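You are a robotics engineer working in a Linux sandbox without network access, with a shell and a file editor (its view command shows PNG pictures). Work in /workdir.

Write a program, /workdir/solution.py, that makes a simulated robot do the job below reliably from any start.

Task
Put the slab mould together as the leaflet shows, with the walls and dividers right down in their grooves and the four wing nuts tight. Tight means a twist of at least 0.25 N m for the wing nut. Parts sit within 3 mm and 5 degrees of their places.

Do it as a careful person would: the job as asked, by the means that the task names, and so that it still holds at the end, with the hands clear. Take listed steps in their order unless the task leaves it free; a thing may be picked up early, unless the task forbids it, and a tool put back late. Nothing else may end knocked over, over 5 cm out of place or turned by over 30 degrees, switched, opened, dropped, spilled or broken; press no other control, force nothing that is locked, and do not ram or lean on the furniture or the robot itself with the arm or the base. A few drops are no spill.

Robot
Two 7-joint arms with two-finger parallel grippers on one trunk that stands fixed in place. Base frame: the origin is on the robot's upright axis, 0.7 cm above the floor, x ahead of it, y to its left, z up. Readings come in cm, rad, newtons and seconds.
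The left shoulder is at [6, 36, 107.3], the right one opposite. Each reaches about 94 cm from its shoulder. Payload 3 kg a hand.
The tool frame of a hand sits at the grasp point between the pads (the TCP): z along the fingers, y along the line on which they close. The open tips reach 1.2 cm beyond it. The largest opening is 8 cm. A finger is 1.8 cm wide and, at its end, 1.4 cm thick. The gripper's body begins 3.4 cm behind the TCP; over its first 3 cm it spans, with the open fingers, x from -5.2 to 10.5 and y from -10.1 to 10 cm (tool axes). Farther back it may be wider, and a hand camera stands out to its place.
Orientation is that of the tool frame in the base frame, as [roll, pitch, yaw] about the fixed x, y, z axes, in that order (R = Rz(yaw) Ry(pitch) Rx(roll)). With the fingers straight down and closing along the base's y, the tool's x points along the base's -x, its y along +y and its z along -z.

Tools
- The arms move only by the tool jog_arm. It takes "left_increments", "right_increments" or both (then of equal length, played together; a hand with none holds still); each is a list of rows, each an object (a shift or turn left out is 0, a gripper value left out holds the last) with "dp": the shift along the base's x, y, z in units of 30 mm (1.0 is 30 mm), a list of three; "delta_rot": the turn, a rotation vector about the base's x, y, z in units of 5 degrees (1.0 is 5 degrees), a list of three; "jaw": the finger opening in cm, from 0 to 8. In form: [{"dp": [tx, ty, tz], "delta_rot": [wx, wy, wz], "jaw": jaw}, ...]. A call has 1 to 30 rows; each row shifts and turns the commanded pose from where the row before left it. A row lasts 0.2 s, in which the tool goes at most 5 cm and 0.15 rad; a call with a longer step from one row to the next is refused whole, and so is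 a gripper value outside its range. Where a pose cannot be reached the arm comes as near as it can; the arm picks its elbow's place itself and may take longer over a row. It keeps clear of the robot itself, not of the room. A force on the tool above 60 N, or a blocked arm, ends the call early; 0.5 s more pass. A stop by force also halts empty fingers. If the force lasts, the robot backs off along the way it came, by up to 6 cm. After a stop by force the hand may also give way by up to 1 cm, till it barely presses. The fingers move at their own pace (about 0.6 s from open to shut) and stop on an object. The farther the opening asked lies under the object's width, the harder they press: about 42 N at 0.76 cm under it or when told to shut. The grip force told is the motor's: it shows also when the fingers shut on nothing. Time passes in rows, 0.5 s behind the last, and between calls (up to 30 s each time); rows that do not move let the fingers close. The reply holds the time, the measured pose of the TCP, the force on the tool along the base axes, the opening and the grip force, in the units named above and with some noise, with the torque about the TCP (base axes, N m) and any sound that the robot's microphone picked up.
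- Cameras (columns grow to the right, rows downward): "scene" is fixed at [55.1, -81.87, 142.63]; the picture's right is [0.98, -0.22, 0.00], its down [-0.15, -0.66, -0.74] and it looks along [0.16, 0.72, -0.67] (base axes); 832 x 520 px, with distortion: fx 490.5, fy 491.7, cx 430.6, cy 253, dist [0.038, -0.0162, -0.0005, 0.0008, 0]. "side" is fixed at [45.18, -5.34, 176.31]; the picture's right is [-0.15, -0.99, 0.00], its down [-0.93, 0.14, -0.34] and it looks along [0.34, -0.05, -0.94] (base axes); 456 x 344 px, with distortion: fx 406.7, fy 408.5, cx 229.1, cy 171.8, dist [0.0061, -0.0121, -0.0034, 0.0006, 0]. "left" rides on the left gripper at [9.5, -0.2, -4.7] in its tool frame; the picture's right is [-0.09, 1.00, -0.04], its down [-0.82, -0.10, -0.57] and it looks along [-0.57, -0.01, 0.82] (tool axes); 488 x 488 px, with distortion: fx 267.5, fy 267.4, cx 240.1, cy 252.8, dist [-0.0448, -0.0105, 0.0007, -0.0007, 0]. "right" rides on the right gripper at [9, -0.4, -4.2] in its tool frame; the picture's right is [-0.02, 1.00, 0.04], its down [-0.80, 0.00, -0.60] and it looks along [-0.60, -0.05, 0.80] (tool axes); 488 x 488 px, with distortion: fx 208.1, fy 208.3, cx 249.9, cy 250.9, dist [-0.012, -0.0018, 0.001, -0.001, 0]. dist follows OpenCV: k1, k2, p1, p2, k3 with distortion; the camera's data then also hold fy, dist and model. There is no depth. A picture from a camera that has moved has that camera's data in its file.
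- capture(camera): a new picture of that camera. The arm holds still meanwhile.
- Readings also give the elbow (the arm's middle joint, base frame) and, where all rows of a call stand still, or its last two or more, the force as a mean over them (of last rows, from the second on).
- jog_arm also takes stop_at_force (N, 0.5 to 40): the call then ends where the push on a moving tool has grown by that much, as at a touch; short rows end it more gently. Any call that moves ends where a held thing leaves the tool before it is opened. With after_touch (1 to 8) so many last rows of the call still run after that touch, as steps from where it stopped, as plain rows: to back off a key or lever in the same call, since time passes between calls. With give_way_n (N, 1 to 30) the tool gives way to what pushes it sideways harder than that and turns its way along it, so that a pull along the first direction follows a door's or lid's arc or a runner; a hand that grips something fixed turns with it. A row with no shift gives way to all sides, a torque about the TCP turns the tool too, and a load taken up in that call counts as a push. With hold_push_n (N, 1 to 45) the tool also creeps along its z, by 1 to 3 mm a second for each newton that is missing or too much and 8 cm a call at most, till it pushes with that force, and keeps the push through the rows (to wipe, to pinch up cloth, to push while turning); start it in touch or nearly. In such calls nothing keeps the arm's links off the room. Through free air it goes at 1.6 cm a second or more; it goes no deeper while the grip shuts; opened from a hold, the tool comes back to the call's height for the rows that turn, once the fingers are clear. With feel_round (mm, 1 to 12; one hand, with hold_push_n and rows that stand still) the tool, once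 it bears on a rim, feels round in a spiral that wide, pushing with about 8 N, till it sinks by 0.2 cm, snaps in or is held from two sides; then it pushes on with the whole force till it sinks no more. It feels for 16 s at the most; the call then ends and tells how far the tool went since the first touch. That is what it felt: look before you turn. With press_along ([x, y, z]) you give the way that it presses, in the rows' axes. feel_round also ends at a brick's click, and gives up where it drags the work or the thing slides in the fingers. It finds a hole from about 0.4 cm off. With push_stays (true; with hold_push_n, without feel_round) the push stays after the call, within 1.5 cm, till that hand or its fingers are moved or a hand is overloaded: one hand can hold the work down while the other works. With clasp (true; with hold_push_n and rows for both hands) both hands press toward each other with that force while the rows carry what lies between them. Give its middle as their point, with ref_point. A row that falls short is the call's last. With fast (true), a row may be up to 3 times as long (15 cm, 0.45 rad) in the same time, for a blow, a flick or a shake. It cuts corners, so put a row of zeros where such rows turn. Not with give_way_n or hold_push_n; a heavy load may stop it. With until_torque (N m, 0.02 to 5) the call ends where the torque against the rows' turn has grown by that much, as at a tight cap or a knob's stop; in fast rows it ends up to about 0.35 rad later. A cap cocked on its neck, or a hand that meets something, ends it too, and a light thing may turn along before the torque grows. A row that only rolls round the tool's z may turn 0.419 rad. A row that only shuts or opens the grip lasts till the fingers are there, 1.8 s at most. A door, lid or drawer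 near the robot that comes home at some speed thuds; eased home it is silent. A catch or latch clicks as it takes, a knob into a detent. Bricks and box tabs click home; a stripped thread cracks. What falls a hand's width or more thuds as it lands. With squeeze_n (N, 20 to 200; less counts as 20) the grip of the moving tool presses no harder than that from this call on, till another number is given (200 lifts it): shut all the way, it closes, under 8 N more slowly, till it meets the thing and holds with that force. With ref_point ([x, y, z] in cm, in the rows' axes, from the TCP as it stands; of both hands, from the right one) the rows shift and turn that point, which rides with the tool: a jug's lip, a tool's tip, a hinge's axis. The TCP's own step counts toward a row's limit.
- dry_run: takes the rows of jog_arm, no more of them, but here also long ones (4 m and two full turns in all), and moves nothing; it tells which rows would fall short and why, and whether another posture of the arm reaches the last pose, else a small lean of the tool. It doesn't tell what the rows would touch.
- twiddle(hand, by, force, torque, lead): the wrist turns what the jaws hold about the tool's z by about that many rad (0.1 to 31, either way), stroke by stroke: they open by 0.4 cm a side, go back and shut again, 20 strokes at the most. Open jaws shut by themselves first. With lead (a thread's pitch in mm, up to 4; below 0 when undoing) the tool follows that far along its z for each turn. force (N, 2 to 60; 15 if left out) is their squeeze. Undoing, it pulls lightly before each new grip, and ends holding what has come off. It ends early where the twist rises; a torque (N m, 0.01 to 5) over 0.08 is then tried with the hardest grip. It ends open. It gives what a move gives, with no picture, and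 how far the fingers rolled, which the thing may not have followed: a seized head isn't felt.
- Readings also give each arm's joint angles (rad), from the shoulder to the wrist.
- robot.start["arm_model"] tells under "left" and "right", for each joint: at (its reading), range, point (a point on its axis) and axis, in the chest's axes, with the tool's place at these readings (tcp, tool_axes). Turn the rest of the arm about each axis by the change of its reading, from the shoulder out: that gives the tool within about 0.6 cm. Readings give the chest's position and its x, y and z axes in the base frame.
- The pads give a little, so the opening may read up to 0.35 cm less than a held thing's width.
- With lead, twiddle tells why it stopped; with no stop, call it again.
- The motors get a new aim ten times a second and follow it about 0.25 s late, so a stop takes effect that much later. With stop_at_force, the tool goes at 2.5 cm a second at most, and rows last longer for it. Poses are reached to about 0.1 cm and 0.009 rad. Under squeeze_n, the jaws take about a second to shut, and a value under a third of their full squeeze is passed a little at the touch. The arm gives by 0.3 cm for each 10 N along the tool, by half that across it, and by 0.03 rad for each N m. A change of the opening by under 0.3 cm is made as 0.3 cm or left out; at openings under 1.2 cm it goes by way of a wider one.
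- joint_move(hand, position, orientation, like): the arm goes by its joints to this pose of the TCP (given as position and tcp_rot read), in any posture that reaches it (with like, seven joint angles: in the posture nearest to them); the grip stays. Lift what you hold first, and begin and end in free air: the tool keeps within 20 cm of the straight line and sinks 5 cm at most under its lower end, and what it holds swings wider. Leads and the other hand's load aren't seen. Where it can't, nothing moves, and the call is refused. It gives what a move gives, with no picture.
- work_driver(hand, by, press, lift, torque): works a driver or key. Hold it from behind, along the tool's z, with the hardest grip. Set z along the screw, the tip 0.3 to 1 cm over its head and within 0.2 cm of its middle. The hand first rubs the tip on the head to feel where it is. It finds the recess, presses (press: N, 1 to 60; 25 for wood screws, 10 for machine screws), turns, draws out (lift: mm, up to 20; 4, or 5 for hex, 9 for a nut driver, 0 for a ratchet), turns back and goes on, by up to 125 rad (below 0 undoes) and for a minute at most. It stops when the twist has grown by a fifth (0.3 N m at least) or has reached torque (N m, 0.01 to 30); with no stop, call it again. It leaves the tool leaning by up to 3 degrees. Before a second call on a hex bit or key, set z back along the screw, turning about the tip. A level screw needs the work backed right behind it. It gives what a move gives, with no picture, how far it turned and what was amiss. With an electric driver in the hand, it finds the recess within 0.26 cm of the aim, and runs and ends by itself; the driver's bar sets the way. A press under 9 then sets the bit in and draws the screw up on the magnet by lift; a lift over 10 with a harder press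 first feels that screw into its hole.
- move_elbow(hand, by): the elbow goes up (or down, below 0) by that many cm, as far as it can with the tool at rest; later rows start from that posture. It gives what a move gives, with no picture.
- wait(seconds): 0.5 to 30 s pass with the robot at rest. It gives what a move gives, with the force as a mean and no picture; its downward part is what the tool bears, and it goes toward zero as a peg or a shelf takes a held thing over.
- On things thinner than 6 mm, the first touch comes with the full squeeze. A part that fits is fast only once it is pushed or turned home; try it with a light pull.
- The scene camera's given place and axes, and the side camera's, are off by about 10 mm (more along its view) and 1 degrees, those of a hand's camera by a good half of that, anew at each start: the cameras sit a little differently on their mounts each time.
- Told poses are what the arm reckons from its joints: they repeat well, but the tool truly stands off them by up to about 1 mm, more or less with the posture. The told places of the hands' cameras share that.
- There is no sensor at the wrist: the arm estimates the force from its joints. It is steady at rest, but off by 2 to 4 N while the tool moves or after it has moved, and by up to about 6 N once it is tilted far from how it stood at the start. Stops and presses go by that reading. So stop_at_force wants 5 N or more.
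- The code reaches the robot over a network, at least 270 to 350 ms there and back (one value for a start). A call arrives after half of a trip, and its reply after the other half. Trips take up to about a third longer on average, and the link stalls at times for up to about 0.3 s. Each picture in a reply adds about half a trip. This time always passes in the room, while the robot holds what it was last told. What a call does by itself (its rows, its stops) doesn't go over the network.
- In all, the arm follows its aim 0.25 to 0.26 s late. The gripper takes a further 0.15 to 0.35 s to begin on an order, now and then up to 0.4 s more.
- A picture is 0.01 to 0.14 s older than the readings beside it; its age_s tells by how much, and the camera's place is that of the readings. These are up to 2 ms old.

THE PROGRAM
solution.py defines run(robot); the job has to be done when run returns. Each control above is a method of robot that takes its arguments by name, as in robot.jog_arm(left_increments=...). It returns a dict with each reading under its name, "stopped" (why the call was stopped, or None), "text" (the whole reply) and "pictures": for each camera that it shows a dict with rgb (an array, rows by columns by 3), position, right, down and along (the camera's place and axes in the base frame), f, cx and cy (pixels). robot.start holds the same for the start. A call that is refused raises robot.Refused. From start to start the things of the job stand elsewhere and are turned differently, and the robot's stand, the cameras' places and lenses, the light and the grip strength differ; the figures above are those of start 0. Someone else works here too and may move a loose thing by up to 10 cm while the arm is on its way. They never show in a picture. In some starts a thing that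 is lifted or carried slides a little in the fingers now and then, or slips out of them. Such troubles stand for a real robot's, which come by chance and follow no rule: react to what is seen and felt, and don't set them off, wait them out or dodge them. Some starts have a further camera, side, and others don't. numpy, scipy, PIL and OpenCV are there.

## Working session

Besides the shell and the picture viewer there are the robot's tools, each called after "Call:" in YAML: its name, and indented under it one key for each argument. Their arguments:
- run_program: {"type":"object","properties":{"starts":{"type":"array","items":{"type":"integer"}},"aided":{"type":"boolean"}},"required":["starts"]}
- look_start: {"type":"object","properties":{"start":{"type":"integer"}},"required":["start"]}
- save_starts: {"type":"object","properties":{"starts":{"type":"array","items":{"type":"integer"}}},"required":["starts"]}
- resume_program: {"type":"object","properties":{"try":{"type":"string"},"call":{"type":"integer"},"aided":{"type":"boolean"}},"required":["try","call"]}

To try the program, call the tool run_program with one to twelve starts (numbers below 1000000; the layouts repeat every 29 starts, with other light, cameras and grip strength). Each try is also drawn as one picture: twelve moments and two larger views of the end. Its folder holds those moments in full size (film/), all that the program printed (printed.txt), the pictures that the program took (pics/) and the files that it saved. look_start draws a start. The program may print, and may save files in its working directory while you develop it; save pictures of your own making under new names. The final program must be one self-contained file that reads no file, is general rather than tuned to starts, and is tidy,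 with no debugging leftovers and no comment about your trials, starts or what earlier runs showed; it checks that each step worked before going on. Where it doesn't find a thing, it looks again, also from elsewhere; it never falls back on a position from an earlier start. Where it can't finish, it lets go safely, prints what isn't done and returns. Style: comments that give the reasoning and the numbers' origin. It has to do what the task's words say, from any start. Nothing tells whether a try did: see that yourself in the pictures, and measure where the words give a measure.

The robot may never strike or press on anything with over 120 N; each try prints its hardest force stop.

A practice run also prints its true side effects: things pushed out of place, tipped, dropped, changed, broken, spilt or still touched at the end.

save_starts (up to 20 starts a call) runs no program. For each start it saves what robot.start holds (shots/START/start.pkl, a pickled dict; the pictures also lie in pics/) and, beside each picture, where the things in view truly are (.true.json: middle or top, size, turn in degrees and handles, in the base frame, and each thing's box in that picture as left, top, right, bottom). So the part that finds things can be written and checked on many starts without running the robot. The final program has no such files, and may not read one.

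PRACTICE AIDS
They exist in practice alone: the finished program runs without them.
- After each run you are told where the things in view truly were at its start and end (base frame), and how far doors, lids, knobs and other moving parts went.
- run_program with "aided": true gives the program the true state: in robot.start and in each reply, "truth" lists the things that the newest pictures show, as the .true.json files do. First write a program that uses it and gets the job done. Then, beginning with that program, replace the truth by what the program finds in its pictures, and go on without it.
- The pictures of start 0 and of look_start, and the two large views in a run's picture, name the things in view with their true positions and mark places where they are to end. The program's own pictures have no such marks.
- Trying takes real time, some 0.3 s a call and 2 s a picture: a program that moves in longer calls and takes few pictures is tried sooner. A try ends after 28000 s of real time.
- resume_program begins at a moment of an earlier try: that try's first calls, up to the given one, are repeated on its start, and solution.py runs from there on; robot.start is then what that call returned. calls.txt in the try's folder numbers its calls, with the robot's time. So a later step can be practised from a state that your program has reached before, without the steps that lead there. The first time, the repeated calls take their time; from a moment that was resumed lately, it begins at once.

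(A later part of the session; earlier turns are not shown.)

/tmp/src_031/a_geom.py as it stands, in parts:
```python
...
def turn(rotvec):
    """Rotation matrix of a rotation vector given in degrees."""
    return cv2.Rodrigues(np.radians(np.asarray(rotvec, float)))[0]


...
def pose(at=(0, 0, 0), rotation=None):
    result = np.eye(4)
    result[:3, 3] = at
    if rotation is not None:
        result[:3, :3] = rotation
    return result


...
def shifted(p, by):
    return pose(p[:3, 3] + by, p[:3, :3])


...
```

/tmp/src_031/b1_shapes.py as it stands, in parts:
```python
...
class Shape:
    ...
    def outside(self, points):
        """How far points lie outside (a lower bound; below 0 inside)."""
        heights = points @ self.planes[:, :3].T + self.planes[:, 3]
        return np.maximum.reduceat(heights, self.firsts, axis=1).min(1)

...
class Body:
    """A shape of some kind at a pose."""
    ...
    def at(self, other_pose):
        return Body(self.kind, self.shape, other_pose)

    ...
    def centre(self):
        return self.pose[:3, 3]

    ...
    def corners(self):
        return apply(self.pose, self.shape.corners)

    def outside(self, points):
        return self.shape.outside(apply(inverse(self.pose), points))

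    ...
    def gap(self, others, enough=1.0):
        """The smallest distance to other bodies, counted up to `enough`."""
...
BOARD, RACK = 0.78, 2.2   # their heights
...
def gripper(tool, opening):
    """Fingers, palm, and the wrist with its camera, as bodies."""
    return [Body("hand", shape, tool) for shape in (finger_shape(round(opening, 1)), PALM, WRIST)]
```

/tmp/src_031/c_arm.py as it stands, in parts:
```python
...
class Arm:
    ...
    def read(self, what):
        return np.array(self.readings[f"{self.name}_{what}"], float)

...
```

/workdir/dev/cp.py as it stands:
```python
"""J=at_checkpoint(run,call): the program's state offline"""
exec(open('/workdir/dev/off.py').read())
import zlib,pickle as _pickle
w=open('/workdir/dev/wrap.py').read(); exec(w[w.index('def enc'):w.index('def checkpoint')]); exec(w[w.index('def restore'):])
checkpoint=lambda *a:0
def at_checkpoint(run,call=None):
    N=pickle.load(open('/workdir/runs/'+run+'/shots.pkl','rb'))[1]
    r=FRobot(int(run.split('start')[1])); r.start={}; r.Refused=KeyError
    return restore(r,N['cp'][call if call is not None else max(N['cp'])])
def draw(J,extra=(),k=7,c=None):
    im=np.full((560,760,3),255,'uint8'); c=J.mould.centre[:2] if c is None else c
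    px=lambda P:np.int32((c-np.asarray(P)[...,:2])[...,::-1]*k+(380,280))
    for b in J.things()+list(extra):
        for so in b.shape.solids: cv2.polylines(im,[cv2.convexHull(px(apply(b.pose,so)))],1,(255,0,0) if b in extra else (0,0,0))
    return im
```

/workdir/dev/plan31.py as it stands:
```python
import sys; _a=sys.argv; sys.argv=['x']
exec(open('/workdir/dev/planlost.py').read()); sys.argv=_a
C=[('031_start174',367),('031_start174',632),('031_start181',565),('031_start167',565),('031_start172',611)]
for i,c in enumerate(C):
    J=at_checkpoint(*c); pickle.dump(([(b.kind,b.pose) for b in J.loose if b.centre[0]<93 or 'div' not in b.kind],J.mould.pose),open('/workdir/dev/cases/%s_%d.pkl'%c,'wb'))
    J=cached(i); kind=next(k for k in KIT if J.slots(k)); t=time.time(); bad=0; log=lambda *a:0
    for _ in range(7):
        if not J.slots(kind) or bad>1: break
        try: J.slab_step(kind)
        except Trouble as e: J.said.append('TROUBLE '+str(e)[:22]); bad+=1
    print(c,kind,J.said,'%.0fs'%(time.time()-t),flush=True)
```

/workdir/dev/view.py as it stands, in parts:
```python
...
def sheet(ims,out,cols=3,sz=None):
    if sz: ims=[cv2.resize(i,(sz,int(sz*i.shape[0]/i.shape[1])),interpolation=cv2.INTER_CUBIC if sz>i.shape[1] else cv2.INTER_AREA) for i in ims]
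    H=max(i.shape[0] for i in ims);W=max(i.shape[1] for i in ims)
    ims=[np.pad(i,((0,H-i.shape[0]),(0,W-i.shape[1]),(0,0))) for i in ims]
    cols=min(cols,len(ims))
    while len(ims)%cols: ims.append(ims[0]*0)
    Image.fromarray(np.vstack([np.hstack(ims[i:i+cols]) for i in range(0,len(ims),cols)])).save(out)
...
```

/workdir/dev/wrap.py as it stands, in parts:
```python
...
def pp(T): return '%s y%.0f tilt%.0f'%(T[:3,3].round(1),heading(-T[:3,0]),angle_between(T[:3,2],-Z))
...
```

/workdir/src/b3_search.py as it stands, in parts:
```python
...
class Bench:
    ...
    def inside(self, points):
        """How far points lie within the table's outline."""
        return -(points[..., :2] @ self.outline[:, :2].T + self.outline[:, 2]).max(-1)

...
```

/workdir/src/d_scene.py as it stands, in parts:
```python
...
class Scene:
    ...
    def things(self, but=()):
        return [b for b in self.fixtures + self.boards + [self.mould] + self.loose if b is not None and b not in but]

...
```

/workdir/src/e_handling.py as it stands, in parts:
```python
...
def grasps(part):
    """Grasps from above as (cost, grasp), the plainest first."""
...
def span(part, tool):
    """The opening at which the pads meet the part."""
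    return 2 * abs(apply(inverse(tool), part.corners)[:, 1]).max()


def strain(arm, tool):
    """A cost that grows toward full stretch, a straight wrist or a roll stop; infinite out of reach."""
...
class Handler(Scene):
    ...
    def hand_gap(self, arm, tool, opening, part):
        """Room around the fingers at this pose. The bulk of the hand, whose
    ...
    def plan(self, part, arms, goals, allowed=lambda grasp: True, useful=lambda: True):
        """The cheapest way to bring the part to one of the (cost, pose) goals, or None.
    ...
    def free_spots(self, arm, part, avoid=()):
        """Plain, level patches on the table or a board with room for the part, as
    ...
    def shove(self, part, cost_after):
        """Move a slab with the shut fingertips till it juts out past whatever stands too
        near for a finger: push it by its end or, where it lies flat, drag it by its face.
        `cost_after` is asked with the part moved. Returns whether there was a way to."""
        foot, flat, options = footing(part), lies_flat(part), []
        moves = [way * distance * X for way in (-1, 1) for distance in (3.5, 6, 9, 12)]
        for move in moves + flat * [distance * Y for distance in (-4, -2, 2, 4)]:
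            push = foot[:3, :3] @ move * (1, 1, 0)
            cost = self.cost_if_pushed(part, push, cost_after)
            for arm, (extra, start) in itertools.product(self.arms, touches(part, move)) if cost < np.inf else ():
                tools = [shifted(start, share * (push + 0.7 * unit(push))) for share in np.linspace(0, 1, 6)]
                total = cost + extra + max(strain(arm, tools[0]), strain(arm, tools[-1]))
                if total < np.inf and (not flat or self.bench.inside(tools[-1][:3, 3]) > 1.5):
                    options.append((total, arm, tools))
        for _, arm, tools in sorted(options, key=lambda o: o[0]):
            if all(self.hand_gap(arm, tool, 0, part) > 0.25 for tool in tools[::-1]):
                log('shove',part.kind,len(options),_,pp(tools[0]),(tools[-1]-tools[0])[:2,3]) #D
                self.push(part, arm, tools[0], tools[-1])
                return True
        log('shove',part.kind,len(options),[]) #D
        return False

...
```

```bash
cd /workdir && sed -i 's/self.hand_gap(arm, tool, 0, part) > 0.25 for tool/self.hand_gap(arm, tool, 0, part) > 0.1 for tool/' src/e_handling.py && export OMP_NUM_THREADS=1 && python3 dev/plan31.py | cut -c1-150; cat dev/plans.py | cut -c1-200
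```

```text
('031_start174', 367) white divider ['push [ 6.7 -0.7]', 'push [ 4.2 -0.4]', 'pick r 6', 'IN', 'pick r 4', 'IN'] 49s
('031_start174', 632) white divider ['push [-12.6   1.1]', 'handover 3 5', 'IN'] 13s
('031_start181', 565) white divider ['push [-0.5 -2.7]', 'push [ 4.1 -0.8]', 'TROUBLE found no way to stand ', 'TROUBLE found no way to stand '] 38s
('031_start167', 565) white divider ['push [-12.5   2.4]', 'handover 3 0', 'IN'] 9s
('031_start172', 611) clamp bar ['handover 2 7', 'IN'] 4s
# plays the whole job on paper for each layout
exec(open('/workdir/dev/scenes.py').read())
for run in [r for r in RUNS if num(r)%29 in eval(sys.argv[1])]:
    s=num(run); J,_,vs=scene(run); t=time.time(); O=[]
    def log(*a):
        if a[0]=='pull': O.append('pull(c%.1f b%.1f%s)'%(a[7],a[9],''.join(' '+k for k in a[-1])))
        if a[0]=='shove': O.append('SHOVE%.0f'%a[2])
    checkpoint=lambda *a:0; MAX_TROUBLES=0
    J.look_at=lambda arm,sights:[v for v in vs if v.arm.name==arm.name]; J.update=lambda v:0; J.inspect=lambda *a:0; J.park=lambda a:0
    def pick(p):
        tool=p.part.pose@p.grasp; O.append('%s:%s%.0f'%(p.part.kind[:2],p.arm.name[0],p.cost))
        if p.part.pose[2,2]<.9: O[-1]+='/%.0f/%.0f'%(angle_between(tool[:3,2],-Z),angle_between((p.goal@p.grasp)[:3,2],-Z))
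        if not J.way(p.arm,J.rest(p.arm),shifted(tool,(p.part.corners[:,2].max()+2.5-tool[2,3])*Z),8): O.append('NOWAY1')
        J.loose.remove(p.part); p.arm.load=p.part.at(inverse(p.grasp))
        if not J.way(p.arm,tool,shifted(p.goal,2*Z)@p.grasp,p.opening-.5): O.append('NOWAY2')
    def set_down(arm,goal):
        part=arm.load.at(goal); arm.load=None; O.append('>%.0f(%.0f,%.0f)'%(angle_between(goal[:3,2],Z),J.bench.inside(goal[:3,3]),goal[2,3]-J.bench.height))
        if goal[2,2]>.7: part.pose=pose((*goal[:2,3],part.corners[:,2].min()-part.shape.low[2]),turn(swing(goal[:3,2],Z))@goal[:3,:3])
        if goal[2,2]<.5 and os.environ.get('TOPPLE'): part.pose=pose(goal[:3,3]-.13*Z*(goal[2,2]>-.2),turn(heading(goal[:3,0])*Z)@turn(115*X))
        J.loose.append(part)
    def insert(arm,slot): J.add_to_mould(arm.load.kind,slot); arm.load=None
    def do_shove(arm,part,a,b): d=(b-a)[:3,3]; part.pose=shifted(part.pose,d-.7*unit(d)); O.append(str(d[:2].round()))
    J.pick,J.set_down,J.insert,J.push_along=pick,set_down,insert,do_shove; J.start_nut=J.let_go_of_nut=J.travel=lambda *a:0; J.screw=lambda *a,**k:0
    Arm.lift=Arm.slide=lambda *a,**k:0; Arm.lower=lambda *a,**k:0
    try:
        for _ in range(5):
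            g,bl=J.plan_pull()
            if not bl: break
            J.move_aside(bl[:1],[J.mould.at(between(J.mould.pose,g,sh)) for sh in (.5,1)])
        J.mould.pose=g
        for kind,_,_ in STEPS:
            for i in range(20):
                if not J.slots(kind): break
                if len(sys.argv)>2 and kind!='wing nut':
                    J.loose.remove(next(b for b in J.loose if b.kind==kind)); J.add_to_mould(kind,J.slots(kind)[0]); continue
                J.advance_nut() if kind=='wing nut' else J.slab_step(kind)
            else: raise Trouble('LOOP')
    except Trouble as e: O.append('TROUBLE '+str(e))
    print(s%29,' '.join(O),'%.0fs'%(time.time()-t),flush=True)
    if len(sys.argv)>3:
        im=np.full((420,420,3),255,'uint8'); c=J.mould.centre[:2]+(0,16)
        px=lambda P:np.int32((c-np.asarray(P)[...,:2])[...,::-1]*8+210)
        for b in J.things():
            if b.kind!='room':
                for so in b.shape.solids: cv2.polylines(im,[cv2.convexHull(px(apply(b.pose,so)))],1,(255,0,0) if b.kind=='wing nut' else (0,0,0))
        cv2.putText(im,str(s%29),(5,20),0,.7,(0,0,255),2); IMS=globals().get('IMS',[])+[im]; sheet(IMS,'/workdir/dev/v.png',3)
        for b in J.loose:
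            if b.kind=='wing nut': print('   ',b.centre-J.bench.height*Z,b.pose[:3,2],'gap %.1f'%b.gap([J.mould],9),'best',sorted([round(float(J.hand_gap(J.arms[0],b.pose@g,span(b,g)+.4,b)),2) for c,g
```

```bash
cd /workdir && export OMP_NUM_THREADS=1; cat > /tmp/mc.py <<'EOF'
exec(open('/workdir/dev/cp.py').read())
rnd=np.random.default_rng(0); ims=[]
for run in ('031_start166','031_start178'):
    J=at_checkpoint(run); J.tried=[]; sh=J.shapes['wing nut']; bad=[]; n=0
    while n<150:
        xy=J.mould.centre[:2]+rnd.uniform((-15,-20),(15,40)); R=turn(rnd.uniform(0,360)*Z)@turn(rnd.choice([0,90,115])*X)
        on=min(b.outside([(*xy,J.bench.height)])[0] for b in J.boards)<0
        nut=Body('wing nut',sh,pose((*xy,J.bench.height+BOARD*on-(sh.corners@R[2]).min()),R))
        if J.bench.inside(nut.centre)<1 or nut.gap([J.mould])<0.02 or J.mould.outside([nut.centre])[0]<0 or nut.at(shifted(nut.pose,-.3*Z)).gap(J.boards)<0: continue
        n+=1; J.loose=[nut]
        if not J.plan(nut,J.arms,[(0,nut.pose)]): bad.append(nut)
    print(run,len(bad),n); ims.append(draw(J,bad,k=9,c=J.mould.centre[:2]+(0,10)))
sheet(ims,'/workdir/dev/v.png',2)
EOF
(python3 /tmp/mc.py > /tmp/a.txt 2>&1 & TOPPLE=1 timeout 550 python3 dev/plans.py 'range(29)' nuts 2>&1 | cut -c1-200 > /tmp/b.txt; wait; cat /tmp/a.txt /tmp/b.txt)
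```

```text
031_start166 27 150
031_start178 12 150
0 pull(c3.1 b-1.7 clamp bar) cl:r3 >0(8,1) pull(c0.6 b-1.7) wi:l2 wi:l2 wi:l4 wi:l20/30/30 >90(13,1) wi:l30/26/51 >38(9,1) wi:l22 >0(15,9) wi:r6 15s
1 pull(c0.6 b-1.0) wi:l2 wi:l10/30/30 >30(11,1) wi:l2 wi:l2 >0(11,1) wi:l2 wi:l6 >0(12,1) wi:l24 >0(4,9) wi:r6 10s
2 pull(c0.6 b-1.7) wi:l2 wi:l2 wi:l4 >0(16,1) wi:l2 TROUBLE found no way to move the wing nut 5s
3 pull(c1.0 b-1.0) wi:l2 wi:l2 wi:l2/0/0 >90(9,1) wi:l6/10/55 >25(9,1) wi:l4 wi:l20/26/51 >38(9,1) wi:l24 >0(3,9) wi:r6 14s
4 pull(c1.5 b-0.6) wi:l2 wi:l7/0/0 >90(9,1) wi:l7/0/0 >90(15,1) wi:l6/15/50 >25(4,1) wi:l2 wi:l25/26/51 >38(7,1) wi:l2 wi:l25/26/51 >38(7,1) wi:l24 >0(2,9) wi:r6 24s
5 pull(c0.3 b-1.0) wi:l2 wi:l13/40/25 >25(11,2) wi:l2 wi:l7/10/55 >25(11,2) wi:l2 wi:l10/40/25 >25(10,2) wi:l22 >0(14,9) wi:r6 8s
6 pull(c0.6 b-1.2) wi:l2 wi:l7/0/0 >90(12,1) wi:l5/10/55 >25(8,1) wi:l2 wi:l9/10/55 >25(8,1) wi:l2 wi:l28/48/29 >38(11,1) wi:l22 >0(11,9) wi:r6 15s
7 pull(c2.2 b-1.5 wing nut) wi:l8/0/0 >90(11,1) pull(c0.5 b-1.5) wi:l2 wi:l2/0/0 >90(11,1) wi:l2 >0(16,1) wi:l2 wi:l7/0/0 >115(13,1) wi:l24/26/54 >35(11,1) wi:l21/26/54 >35(10,1) wi:l2 >0(12,1) wi:l2 
8 pull(c0.3 b-1.6) wi:l2 wi:l4 wi:l7/0/0 >90(9,1) wi:l7/0/0 >90(15,1) wi:l23/26/51 >38(5,1) wi:l2 wi:l22/26/51 >38(11,1) wi:l2 27s
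9 pull(c0.3 b-1.7) wi:l2 wi:l10/0/0 >90(9,1) wi:l7/0/0 >90(15,1) wi:l11/10/10 >90(5,1) wi:l20/26/51 >38(11,1) wi:l3/0/0 >115(6,1) wi:l43/48/29 >38(12,1) wi:l2 wi:l2 >0(13,1) wi:l2 wi:l22/26/51 >38(9,1
10 pull(c3.4 b-1.0) wi:l2 wi:l2 wi:l5/15/50 >25(8,1) wi:l2 wi:l5/15/50 >25(8,1) wi:l23 >0(10,9) wi:r6 7s
11 pull(c0.4 b-1.3) wi:l2 wi:l4 wi:l6/21/44 >25(9,1) wi:l2 wi:l15/0/0 >90(9,1) wi:l21/26/51 >38(9,1) wi:l22 >0(8,9) wi:r6 12s
12 pull(c0.3 b-1.5) wi:l2 wi:l8 wi:l11/30/30 >30(9,1) wi:l2 wi:l18/0/55 >35(8,1) wi:l22 >0(11,9) wi:r6 9s
13 pull(c2.0 b-1.1) wi:l2 wi:l2 wi:l7/0/0 >90(8,1) wi:l7/0/0 >90(10,1) wi:l19/31/49 >35(8,1) wi:l2 wi:l24/26/51 >38(8,1) wi:l24 >0(1,9) wi:r6 25s
14 pull(c0.5 b-1.1) wi:l2 wi:l24/30/30 >90(16,1) wi:l7/0/0 >90(9,1) wi:l7/0/0 >90(16,1) wi:l23/26/51 >38(9,1) wi:l2 wi:l21/26/51 >38(9,1) wi:l2 wi:l20/26/51 >38(10,1) wi:l22 >0(12,9) wi:r6 24s
15 pull(c0.6 b-1.3) wi:l2 wi:l2 wi:l4/10/10 >90(15,1) wi:l2 >0(13,1) wi:l2 wi:l26/26/54 >35(11,1) wi:l9 14s
16 pull(c0.6 b-1.8) wi:l2 wi:l8 wi:l11/10/10 >90(8,1) wi:l21/26/51 >38(11,1) wi:l2 >0(8,1) wi:l2 TROUBLE found no way to move the wing nut 12s
17 pull(c0.3 b-1.0) wi:l11/10/50 >30(9,1) wi:l2 wi:l2 wi:l6/10/50 >30(9,1) wi:l2 wi:l7/0/0 >90(9,1) wi:l20/26/54 >35(9,2) wi:l24 >0(3,9) wi:r6 13s
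18 pull(c0.4 b-1.5) wi:l2 wi:l5 wi:l7/10/55 >25(6,1) wi:l2 wi:l6/10/55 >25(11,1) wi:l5 6s
20 pull(c0.5 b-1.5) wi:l2 wi:l2 wi:l11/10/55 >25(10,1) wi:l4 wi:l7/0/0 >90(8,1) wi:l22/26/51 >38(10,1) wi:l25 >0(8,9) wi:r6 10s
21 pull(c0.5 b-1.4) wi:l7/0/0 >90(14,1) wi:l6/10/50 >30(5,1) wi:l2 wi:l7/0/0 >90(6,1) wi:l2 >0(14,1) wi:l2 wi:l22/26/51 >38(9,1) wi:l21/26/51 >38(5,1) wi:l2 wi:l9 >0(14,1) wi:l22 >0(10,9) wi:r6 30s
22 pull(c0.5 b-1.1) wi:l2 wi:l12 wi:l2 wi:l2 >0(8,1) wi:l24 >0(11,9) wi:r6 4s
23 pull(c0.5 b-1.2) wi:l2 wi:l11/10/50 >30(8,1) wi:l2 wi:l6/0/0 >90(10,1) wi:l7/0/0 >90(18,1) wi:l20/26/51 >38(9,1) wi:l2 wi:l30/26/51 >38(9,1) wi:l22 >0(11,9) wi:r6 31s
24 pull(c1.3 b-1.2) wi:l2 wi:l2 wi:l2 wi:l6 >0(9,1) wi:l22 >0(11,10) wi:r6 5s
25 pull(c3.7 b-0.9) wi:l2 wi:l4 wi:l7/10/55 >25(8,1) wi:l2/0/0 >90(15,1) wi:l2 >0(8,1) wi:l2 wi:l17/26/54 >35(10,1) wi:l2 >0(10,1) wi:l25 >0(-1,10) wi:r6 16s
26 pull(c0.5 b-2.4) wi:l2 wi:l11/0/60 >30(11,1) wi:l2 wi:l7/0/0 >90(9,1) wi:l2 >0(15,1) wi:l2 wi:l18/26/54 >35(9,1) wi:l22 >0(12,10) wi:r6 13s
27 pull(c6.3 b1.0) wi:l2 wi:l8/15/50 >25(10,1) wi:l2 wi:l5/0/0 >90(10,1) wi:l17/10/10 >90(15,1) wi:l24/26/51 >38(10,1) wi:l2 wi:l25/26/51 >38(10,1) wi:l25 >0(-1,9) wi:r7 18s
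28 pull(c0.8 b-0.6) wi:l2 wi:l2 wi:l3 wi:l5/15/50 >25(9,1) wi:l23 >0(6,9) wi:r6 4s
19 pull(c0.4 b-1.2) wi:r2 wi:l2 wi:l7/0/0 >90(16,1) wi:l2 >0(8,1) wi:l2 wi:l26/26/51 >38(10,1) wi:l2 11s
```

View /workdir/dev/v.png

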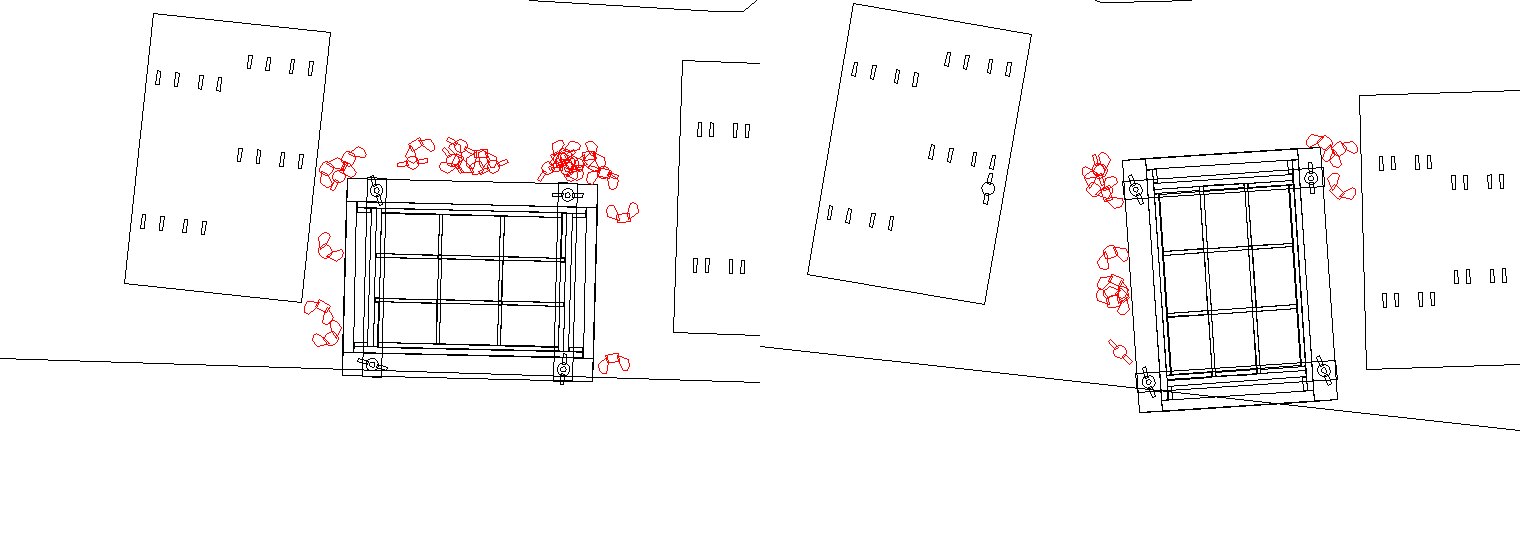

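```bash
cd /workdir && export OMP_NUM_THREADS=1; TOPPLE=1 python3 dev/plans.py '(2,16)' nuts draw 2>&1 | cut -c1-260
```

```text
2 pull(c0.6 b-1.7) wi:l2 wi:l2 wi:l4 >0(16,1) wi:l2 TROUBLE found no way to move the wing nut 5s
    [73.395 14.851  0.637] [0.964 0.267 0.   ] gap 1.5 best [-0.41, -0.18, -0.13, -0.13, 0.26]
16 pull(c0.6 b-1.8) wi:l2 wi:l8 wi:l11/10/10 >90(8,1) wi:l21/26/51 >38(11,1) wi:l2 >0(8,1) wi:l2 TROUBLE found no way to move the wing nut 16s
    [60.048 13.813  0.665] [ 0.032  0.999 -0.   ] gap 3.1 best [1.0, 1.0, 1.0, 1.0, 1.0]
```

View /workdir/dev/v.png

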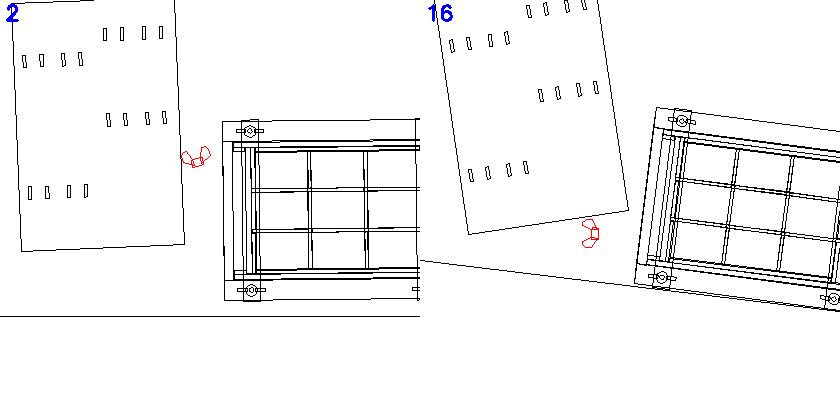

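```bash
cd /workdir && export OMP_NUM_THREADS=1; cat dev/plans.py > /tmp/p2.py; cat >> /tmp/p2.py <<'EOF'

    nut=[b for b in J.loose if b.kind=='wing nut'][0]; arm=J.arms[0]
    p=J.plan(nut,J.arms,[(0,nut.pose)]); print('lift',p and (p.cost,p.arm.name,pp(nut.pose@p.grasp),p.opening))
    for c,g in grasps(nut):
        t=nut.pose@g; gap=J.hand_gap(arm,t,span(nut,t)+.4,nut)
        if gap>-.3: print('  ',round(c,1),pp(t),round(gap,2),strain(arm,t),[round(float(b.gap(J.things(but=[nut]))),2) for b in gripper(t,span(nut,t)+.4)])
    print(len(J.free_spots(arm,nut)))
EOF
TOPPLE=1 python3 /tmp/p2.py '(2,16)' nuts 2>&1 | cut -c1-200
```

```text
2 pull(c0.6 b-1.7) wi:l2 wi:l2 wi:l4 >0(16,1) wi:l2 TROUBLE found no way to move the wing nut 11s
lift None
   7.0 [73.7 14.9 77.2] y-75 tilt10 -0.13 0.0 [0.56, 0.37, 1.0]
   10.5 [73.7 14.9 76.5] y-135 tilt15 -0.18 0.0 [-0.1, 0.32, 1.0]
   10.8 [73.7 14.9 77.2] y-90 tilt10 -0.13 0.0 [1.0, 0.37, 1.0]
   13.5 [73.7 14.9 76.6] y45 tilt30 -0.11 0.0 [-0.11, 0.76, 1.0]
60
16 pull(c0.6 b-1.8) wi:l2 wi:l8 wi:l11/10/10 >90(8,1) wi:l21/26/51 >38(11,1) wi:l2 >0(8,1) wi:l2 TROUBLE found no way to move the wing nut 11s
lift None
   0.0 [60.1 14.1 74.5] y-92 tilt0 -0.06 0.0 [-0.06, 1.0, 1.0]
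   2.0 [60.1 14.1 74.7] y-92 tilt10 -0.05 0.0 [-0.05, 1.0, 1.0]
   3.0 [60.1 14.1 74.7] y-92 tilt15 -0.05 0.0 [-0.05, 1.0, 1.0]
   3.0 [60.1 14.1 74.7] y-92 tilt15 -0.05 0.0 [-0.05, 0.83, 1.0]
   3.0 [60.1 14.1 74.7] y88 tilt15 -0.11 0.6183013800181425 [-0.05, 1.0, 0.39]
   3.8 [60.1 14.1 74.5] y-107 tilt0 -0.06 0.0 [-0.06, 1.0, 1.0]
   3.8 [60.1 14.1 74.5] y-77 tilt0 -0.06 0.0 [-0.06, 1.0, 1.0]
   4.2 [60.1 14.1 74.8] y-92 tilt21 -0.05 0.0 [-0.05, 1.0, 1.0]
   4.8 [60.  13.5 74.5] y-92 tilt0 -0.06 0.0 [-0.06, 1.0, 1.0]
   4.8 [60.1 14.7 74.5] y-92 tilt0 -0.06 0.0 [-0.06, 1.0, 1.0]
   5.2 [60.1 14.1 74.8] y-92 tilt26 -0.06 0.0 [-0.06, 1.0, 0.65]
   5.8 [60.1 14.1 74.7] y-107 tilt10 -0.05 0.0 [-0.05, 1.0, 1.0]
   5.8 [60.1 14.1 74.7] y-77 tilt10 -0.05 0.0 [-0.05, 1.0, 1.0]
   6.0 [60.1 14.1 74.8] y88 tilt30 -0.06 0.15900356363017296 [-0.06, 1.0, 1.0]
   6.8 [60.1 14.1 74.7] y-107 tilt15 -0.05 0.0 [-0.05, 1.0, 1.0]
   6.8 [60.1 14.1 74.7] y-107 tilt15 -0.05 0.0 [-0.05, 1.0, 1.0]
   6.8 [60.1 14.1 74.7] y-77 tilt15 -0.05 0.4003620875587437 [-0.05, 1.0, 1.0]
   6.8 [60.1 14.1 74.7] y-77 tilt15 -0.05 0.0 [-0.05, 1.0, 1.0]
   6.8 [60.1 14.1 74.7] y73 tilt15 -0.13 0.3639661788668138 [-0.05, 1.0, 0.37]
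   6.8 [60.1 14.1 74.7] y103 tilt15 -0.09 1.298254318855407 [-0.05, 1.0, 0.41]
   7.5 [60.1 14.1 74.5] y-122 tilt0 -0.06 0.0 [-0.06, 1.0, 1.0]
   7.5 [60.1 14.1 74.5] y-62 tilt0 -0.06 0.0 [-0.06, 1.0, 1.0]
   8.0 [60.1 14.1 74.8] y88 tilt40 -0.07 0.0 [-0.07, 1.0, 1.0]
   8.6 [59.9 13.5 74.5] y-107 tilt0 -0.06 0.0 [-0.06, 1.0, 1.0]
   8.6 [60.2 14.7 74.5] y-107 tilt0 -0.06 0.0 [-0.06, 1.0, 1.0]
   8.6 [60.2 13.5 74.5] y-77 tilt0 -0.06 0.0 [-0.06, 1.0, 1.0]
   8.6 [59.9 14.7 74.5] y-77 tilt0 -0.06 0.0 [-0.06, 1.0, 1.0]
   9.5 [60.1 14.1 74.7] y-122 tilt10 -0.05 0.0 [-0.05, 1.0, 1.0]
   9.5 [60.1 14.1 74.7] y-62 tilt10 -0.05 1.1508017733958464 [-0.05, 1.0, 1.0]
   9.6 [60.1 14.1 74.8] y88 tilt48 -0.1 0.0 [-0.09, 0.4, 1.0]
   9.8 [60.1 14.1 74.8] y73 tilt30 -0.06 0.028396638715614698 [-0.06, 1.0, 1.0]
   9.8 [60.1 14.1 74.8] y103 tilt30 -0.06 0.26431152981885364 [-0.06, 1.0, 1.0]
   10.5 [60.1 14.1 74.7] y-122 tilt15 -0.05 0.0 [-0.05, 1.0, 1.0]
   10.5 [60.1 14.1 74.7] y-122 tilt15 -0.03 0.0 [-0.03, 0.69, 0.87]
   10.5 [60.1 14.1 74.7] y-62 tilt15 -0.05 3.134981151866235 [-0.05, 1.0, 1.0]
   10.5 [60.1 14.1 74.7] y118 tilt15 -0.05 inf [-0.05, 1.0, 0.53]
   12.3 [59.7 13.6 74.5] y-122 tilt0 -0.06 0.0 [-0.06, 1.0, 1.0]
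   12.3 [60.4 14.6 74.5] y-122 tilt0 -0.06 0.0 [-0.06, 1.0, 1.0]
   12.3 [60.3 13.6 74.5] y-62 tilt0 -0.06 0.0 [-0.06, 1.0, 1.0]
   12.3 [59.8 14.6 74.5] y-62 tilt0 -0.06 0.0 [-0.06, 1.0, 1.0]
   13.5 [60.1 14.1 74.8] y58 tilt30 -0.06 0.0 [-0.06, 1.0, 1.0]
   13.5 [60.1 14.1 74.8] y118 tilt30 -0.06 4.606270619683439 [-0.06, 1.0, 1.0]
60
```

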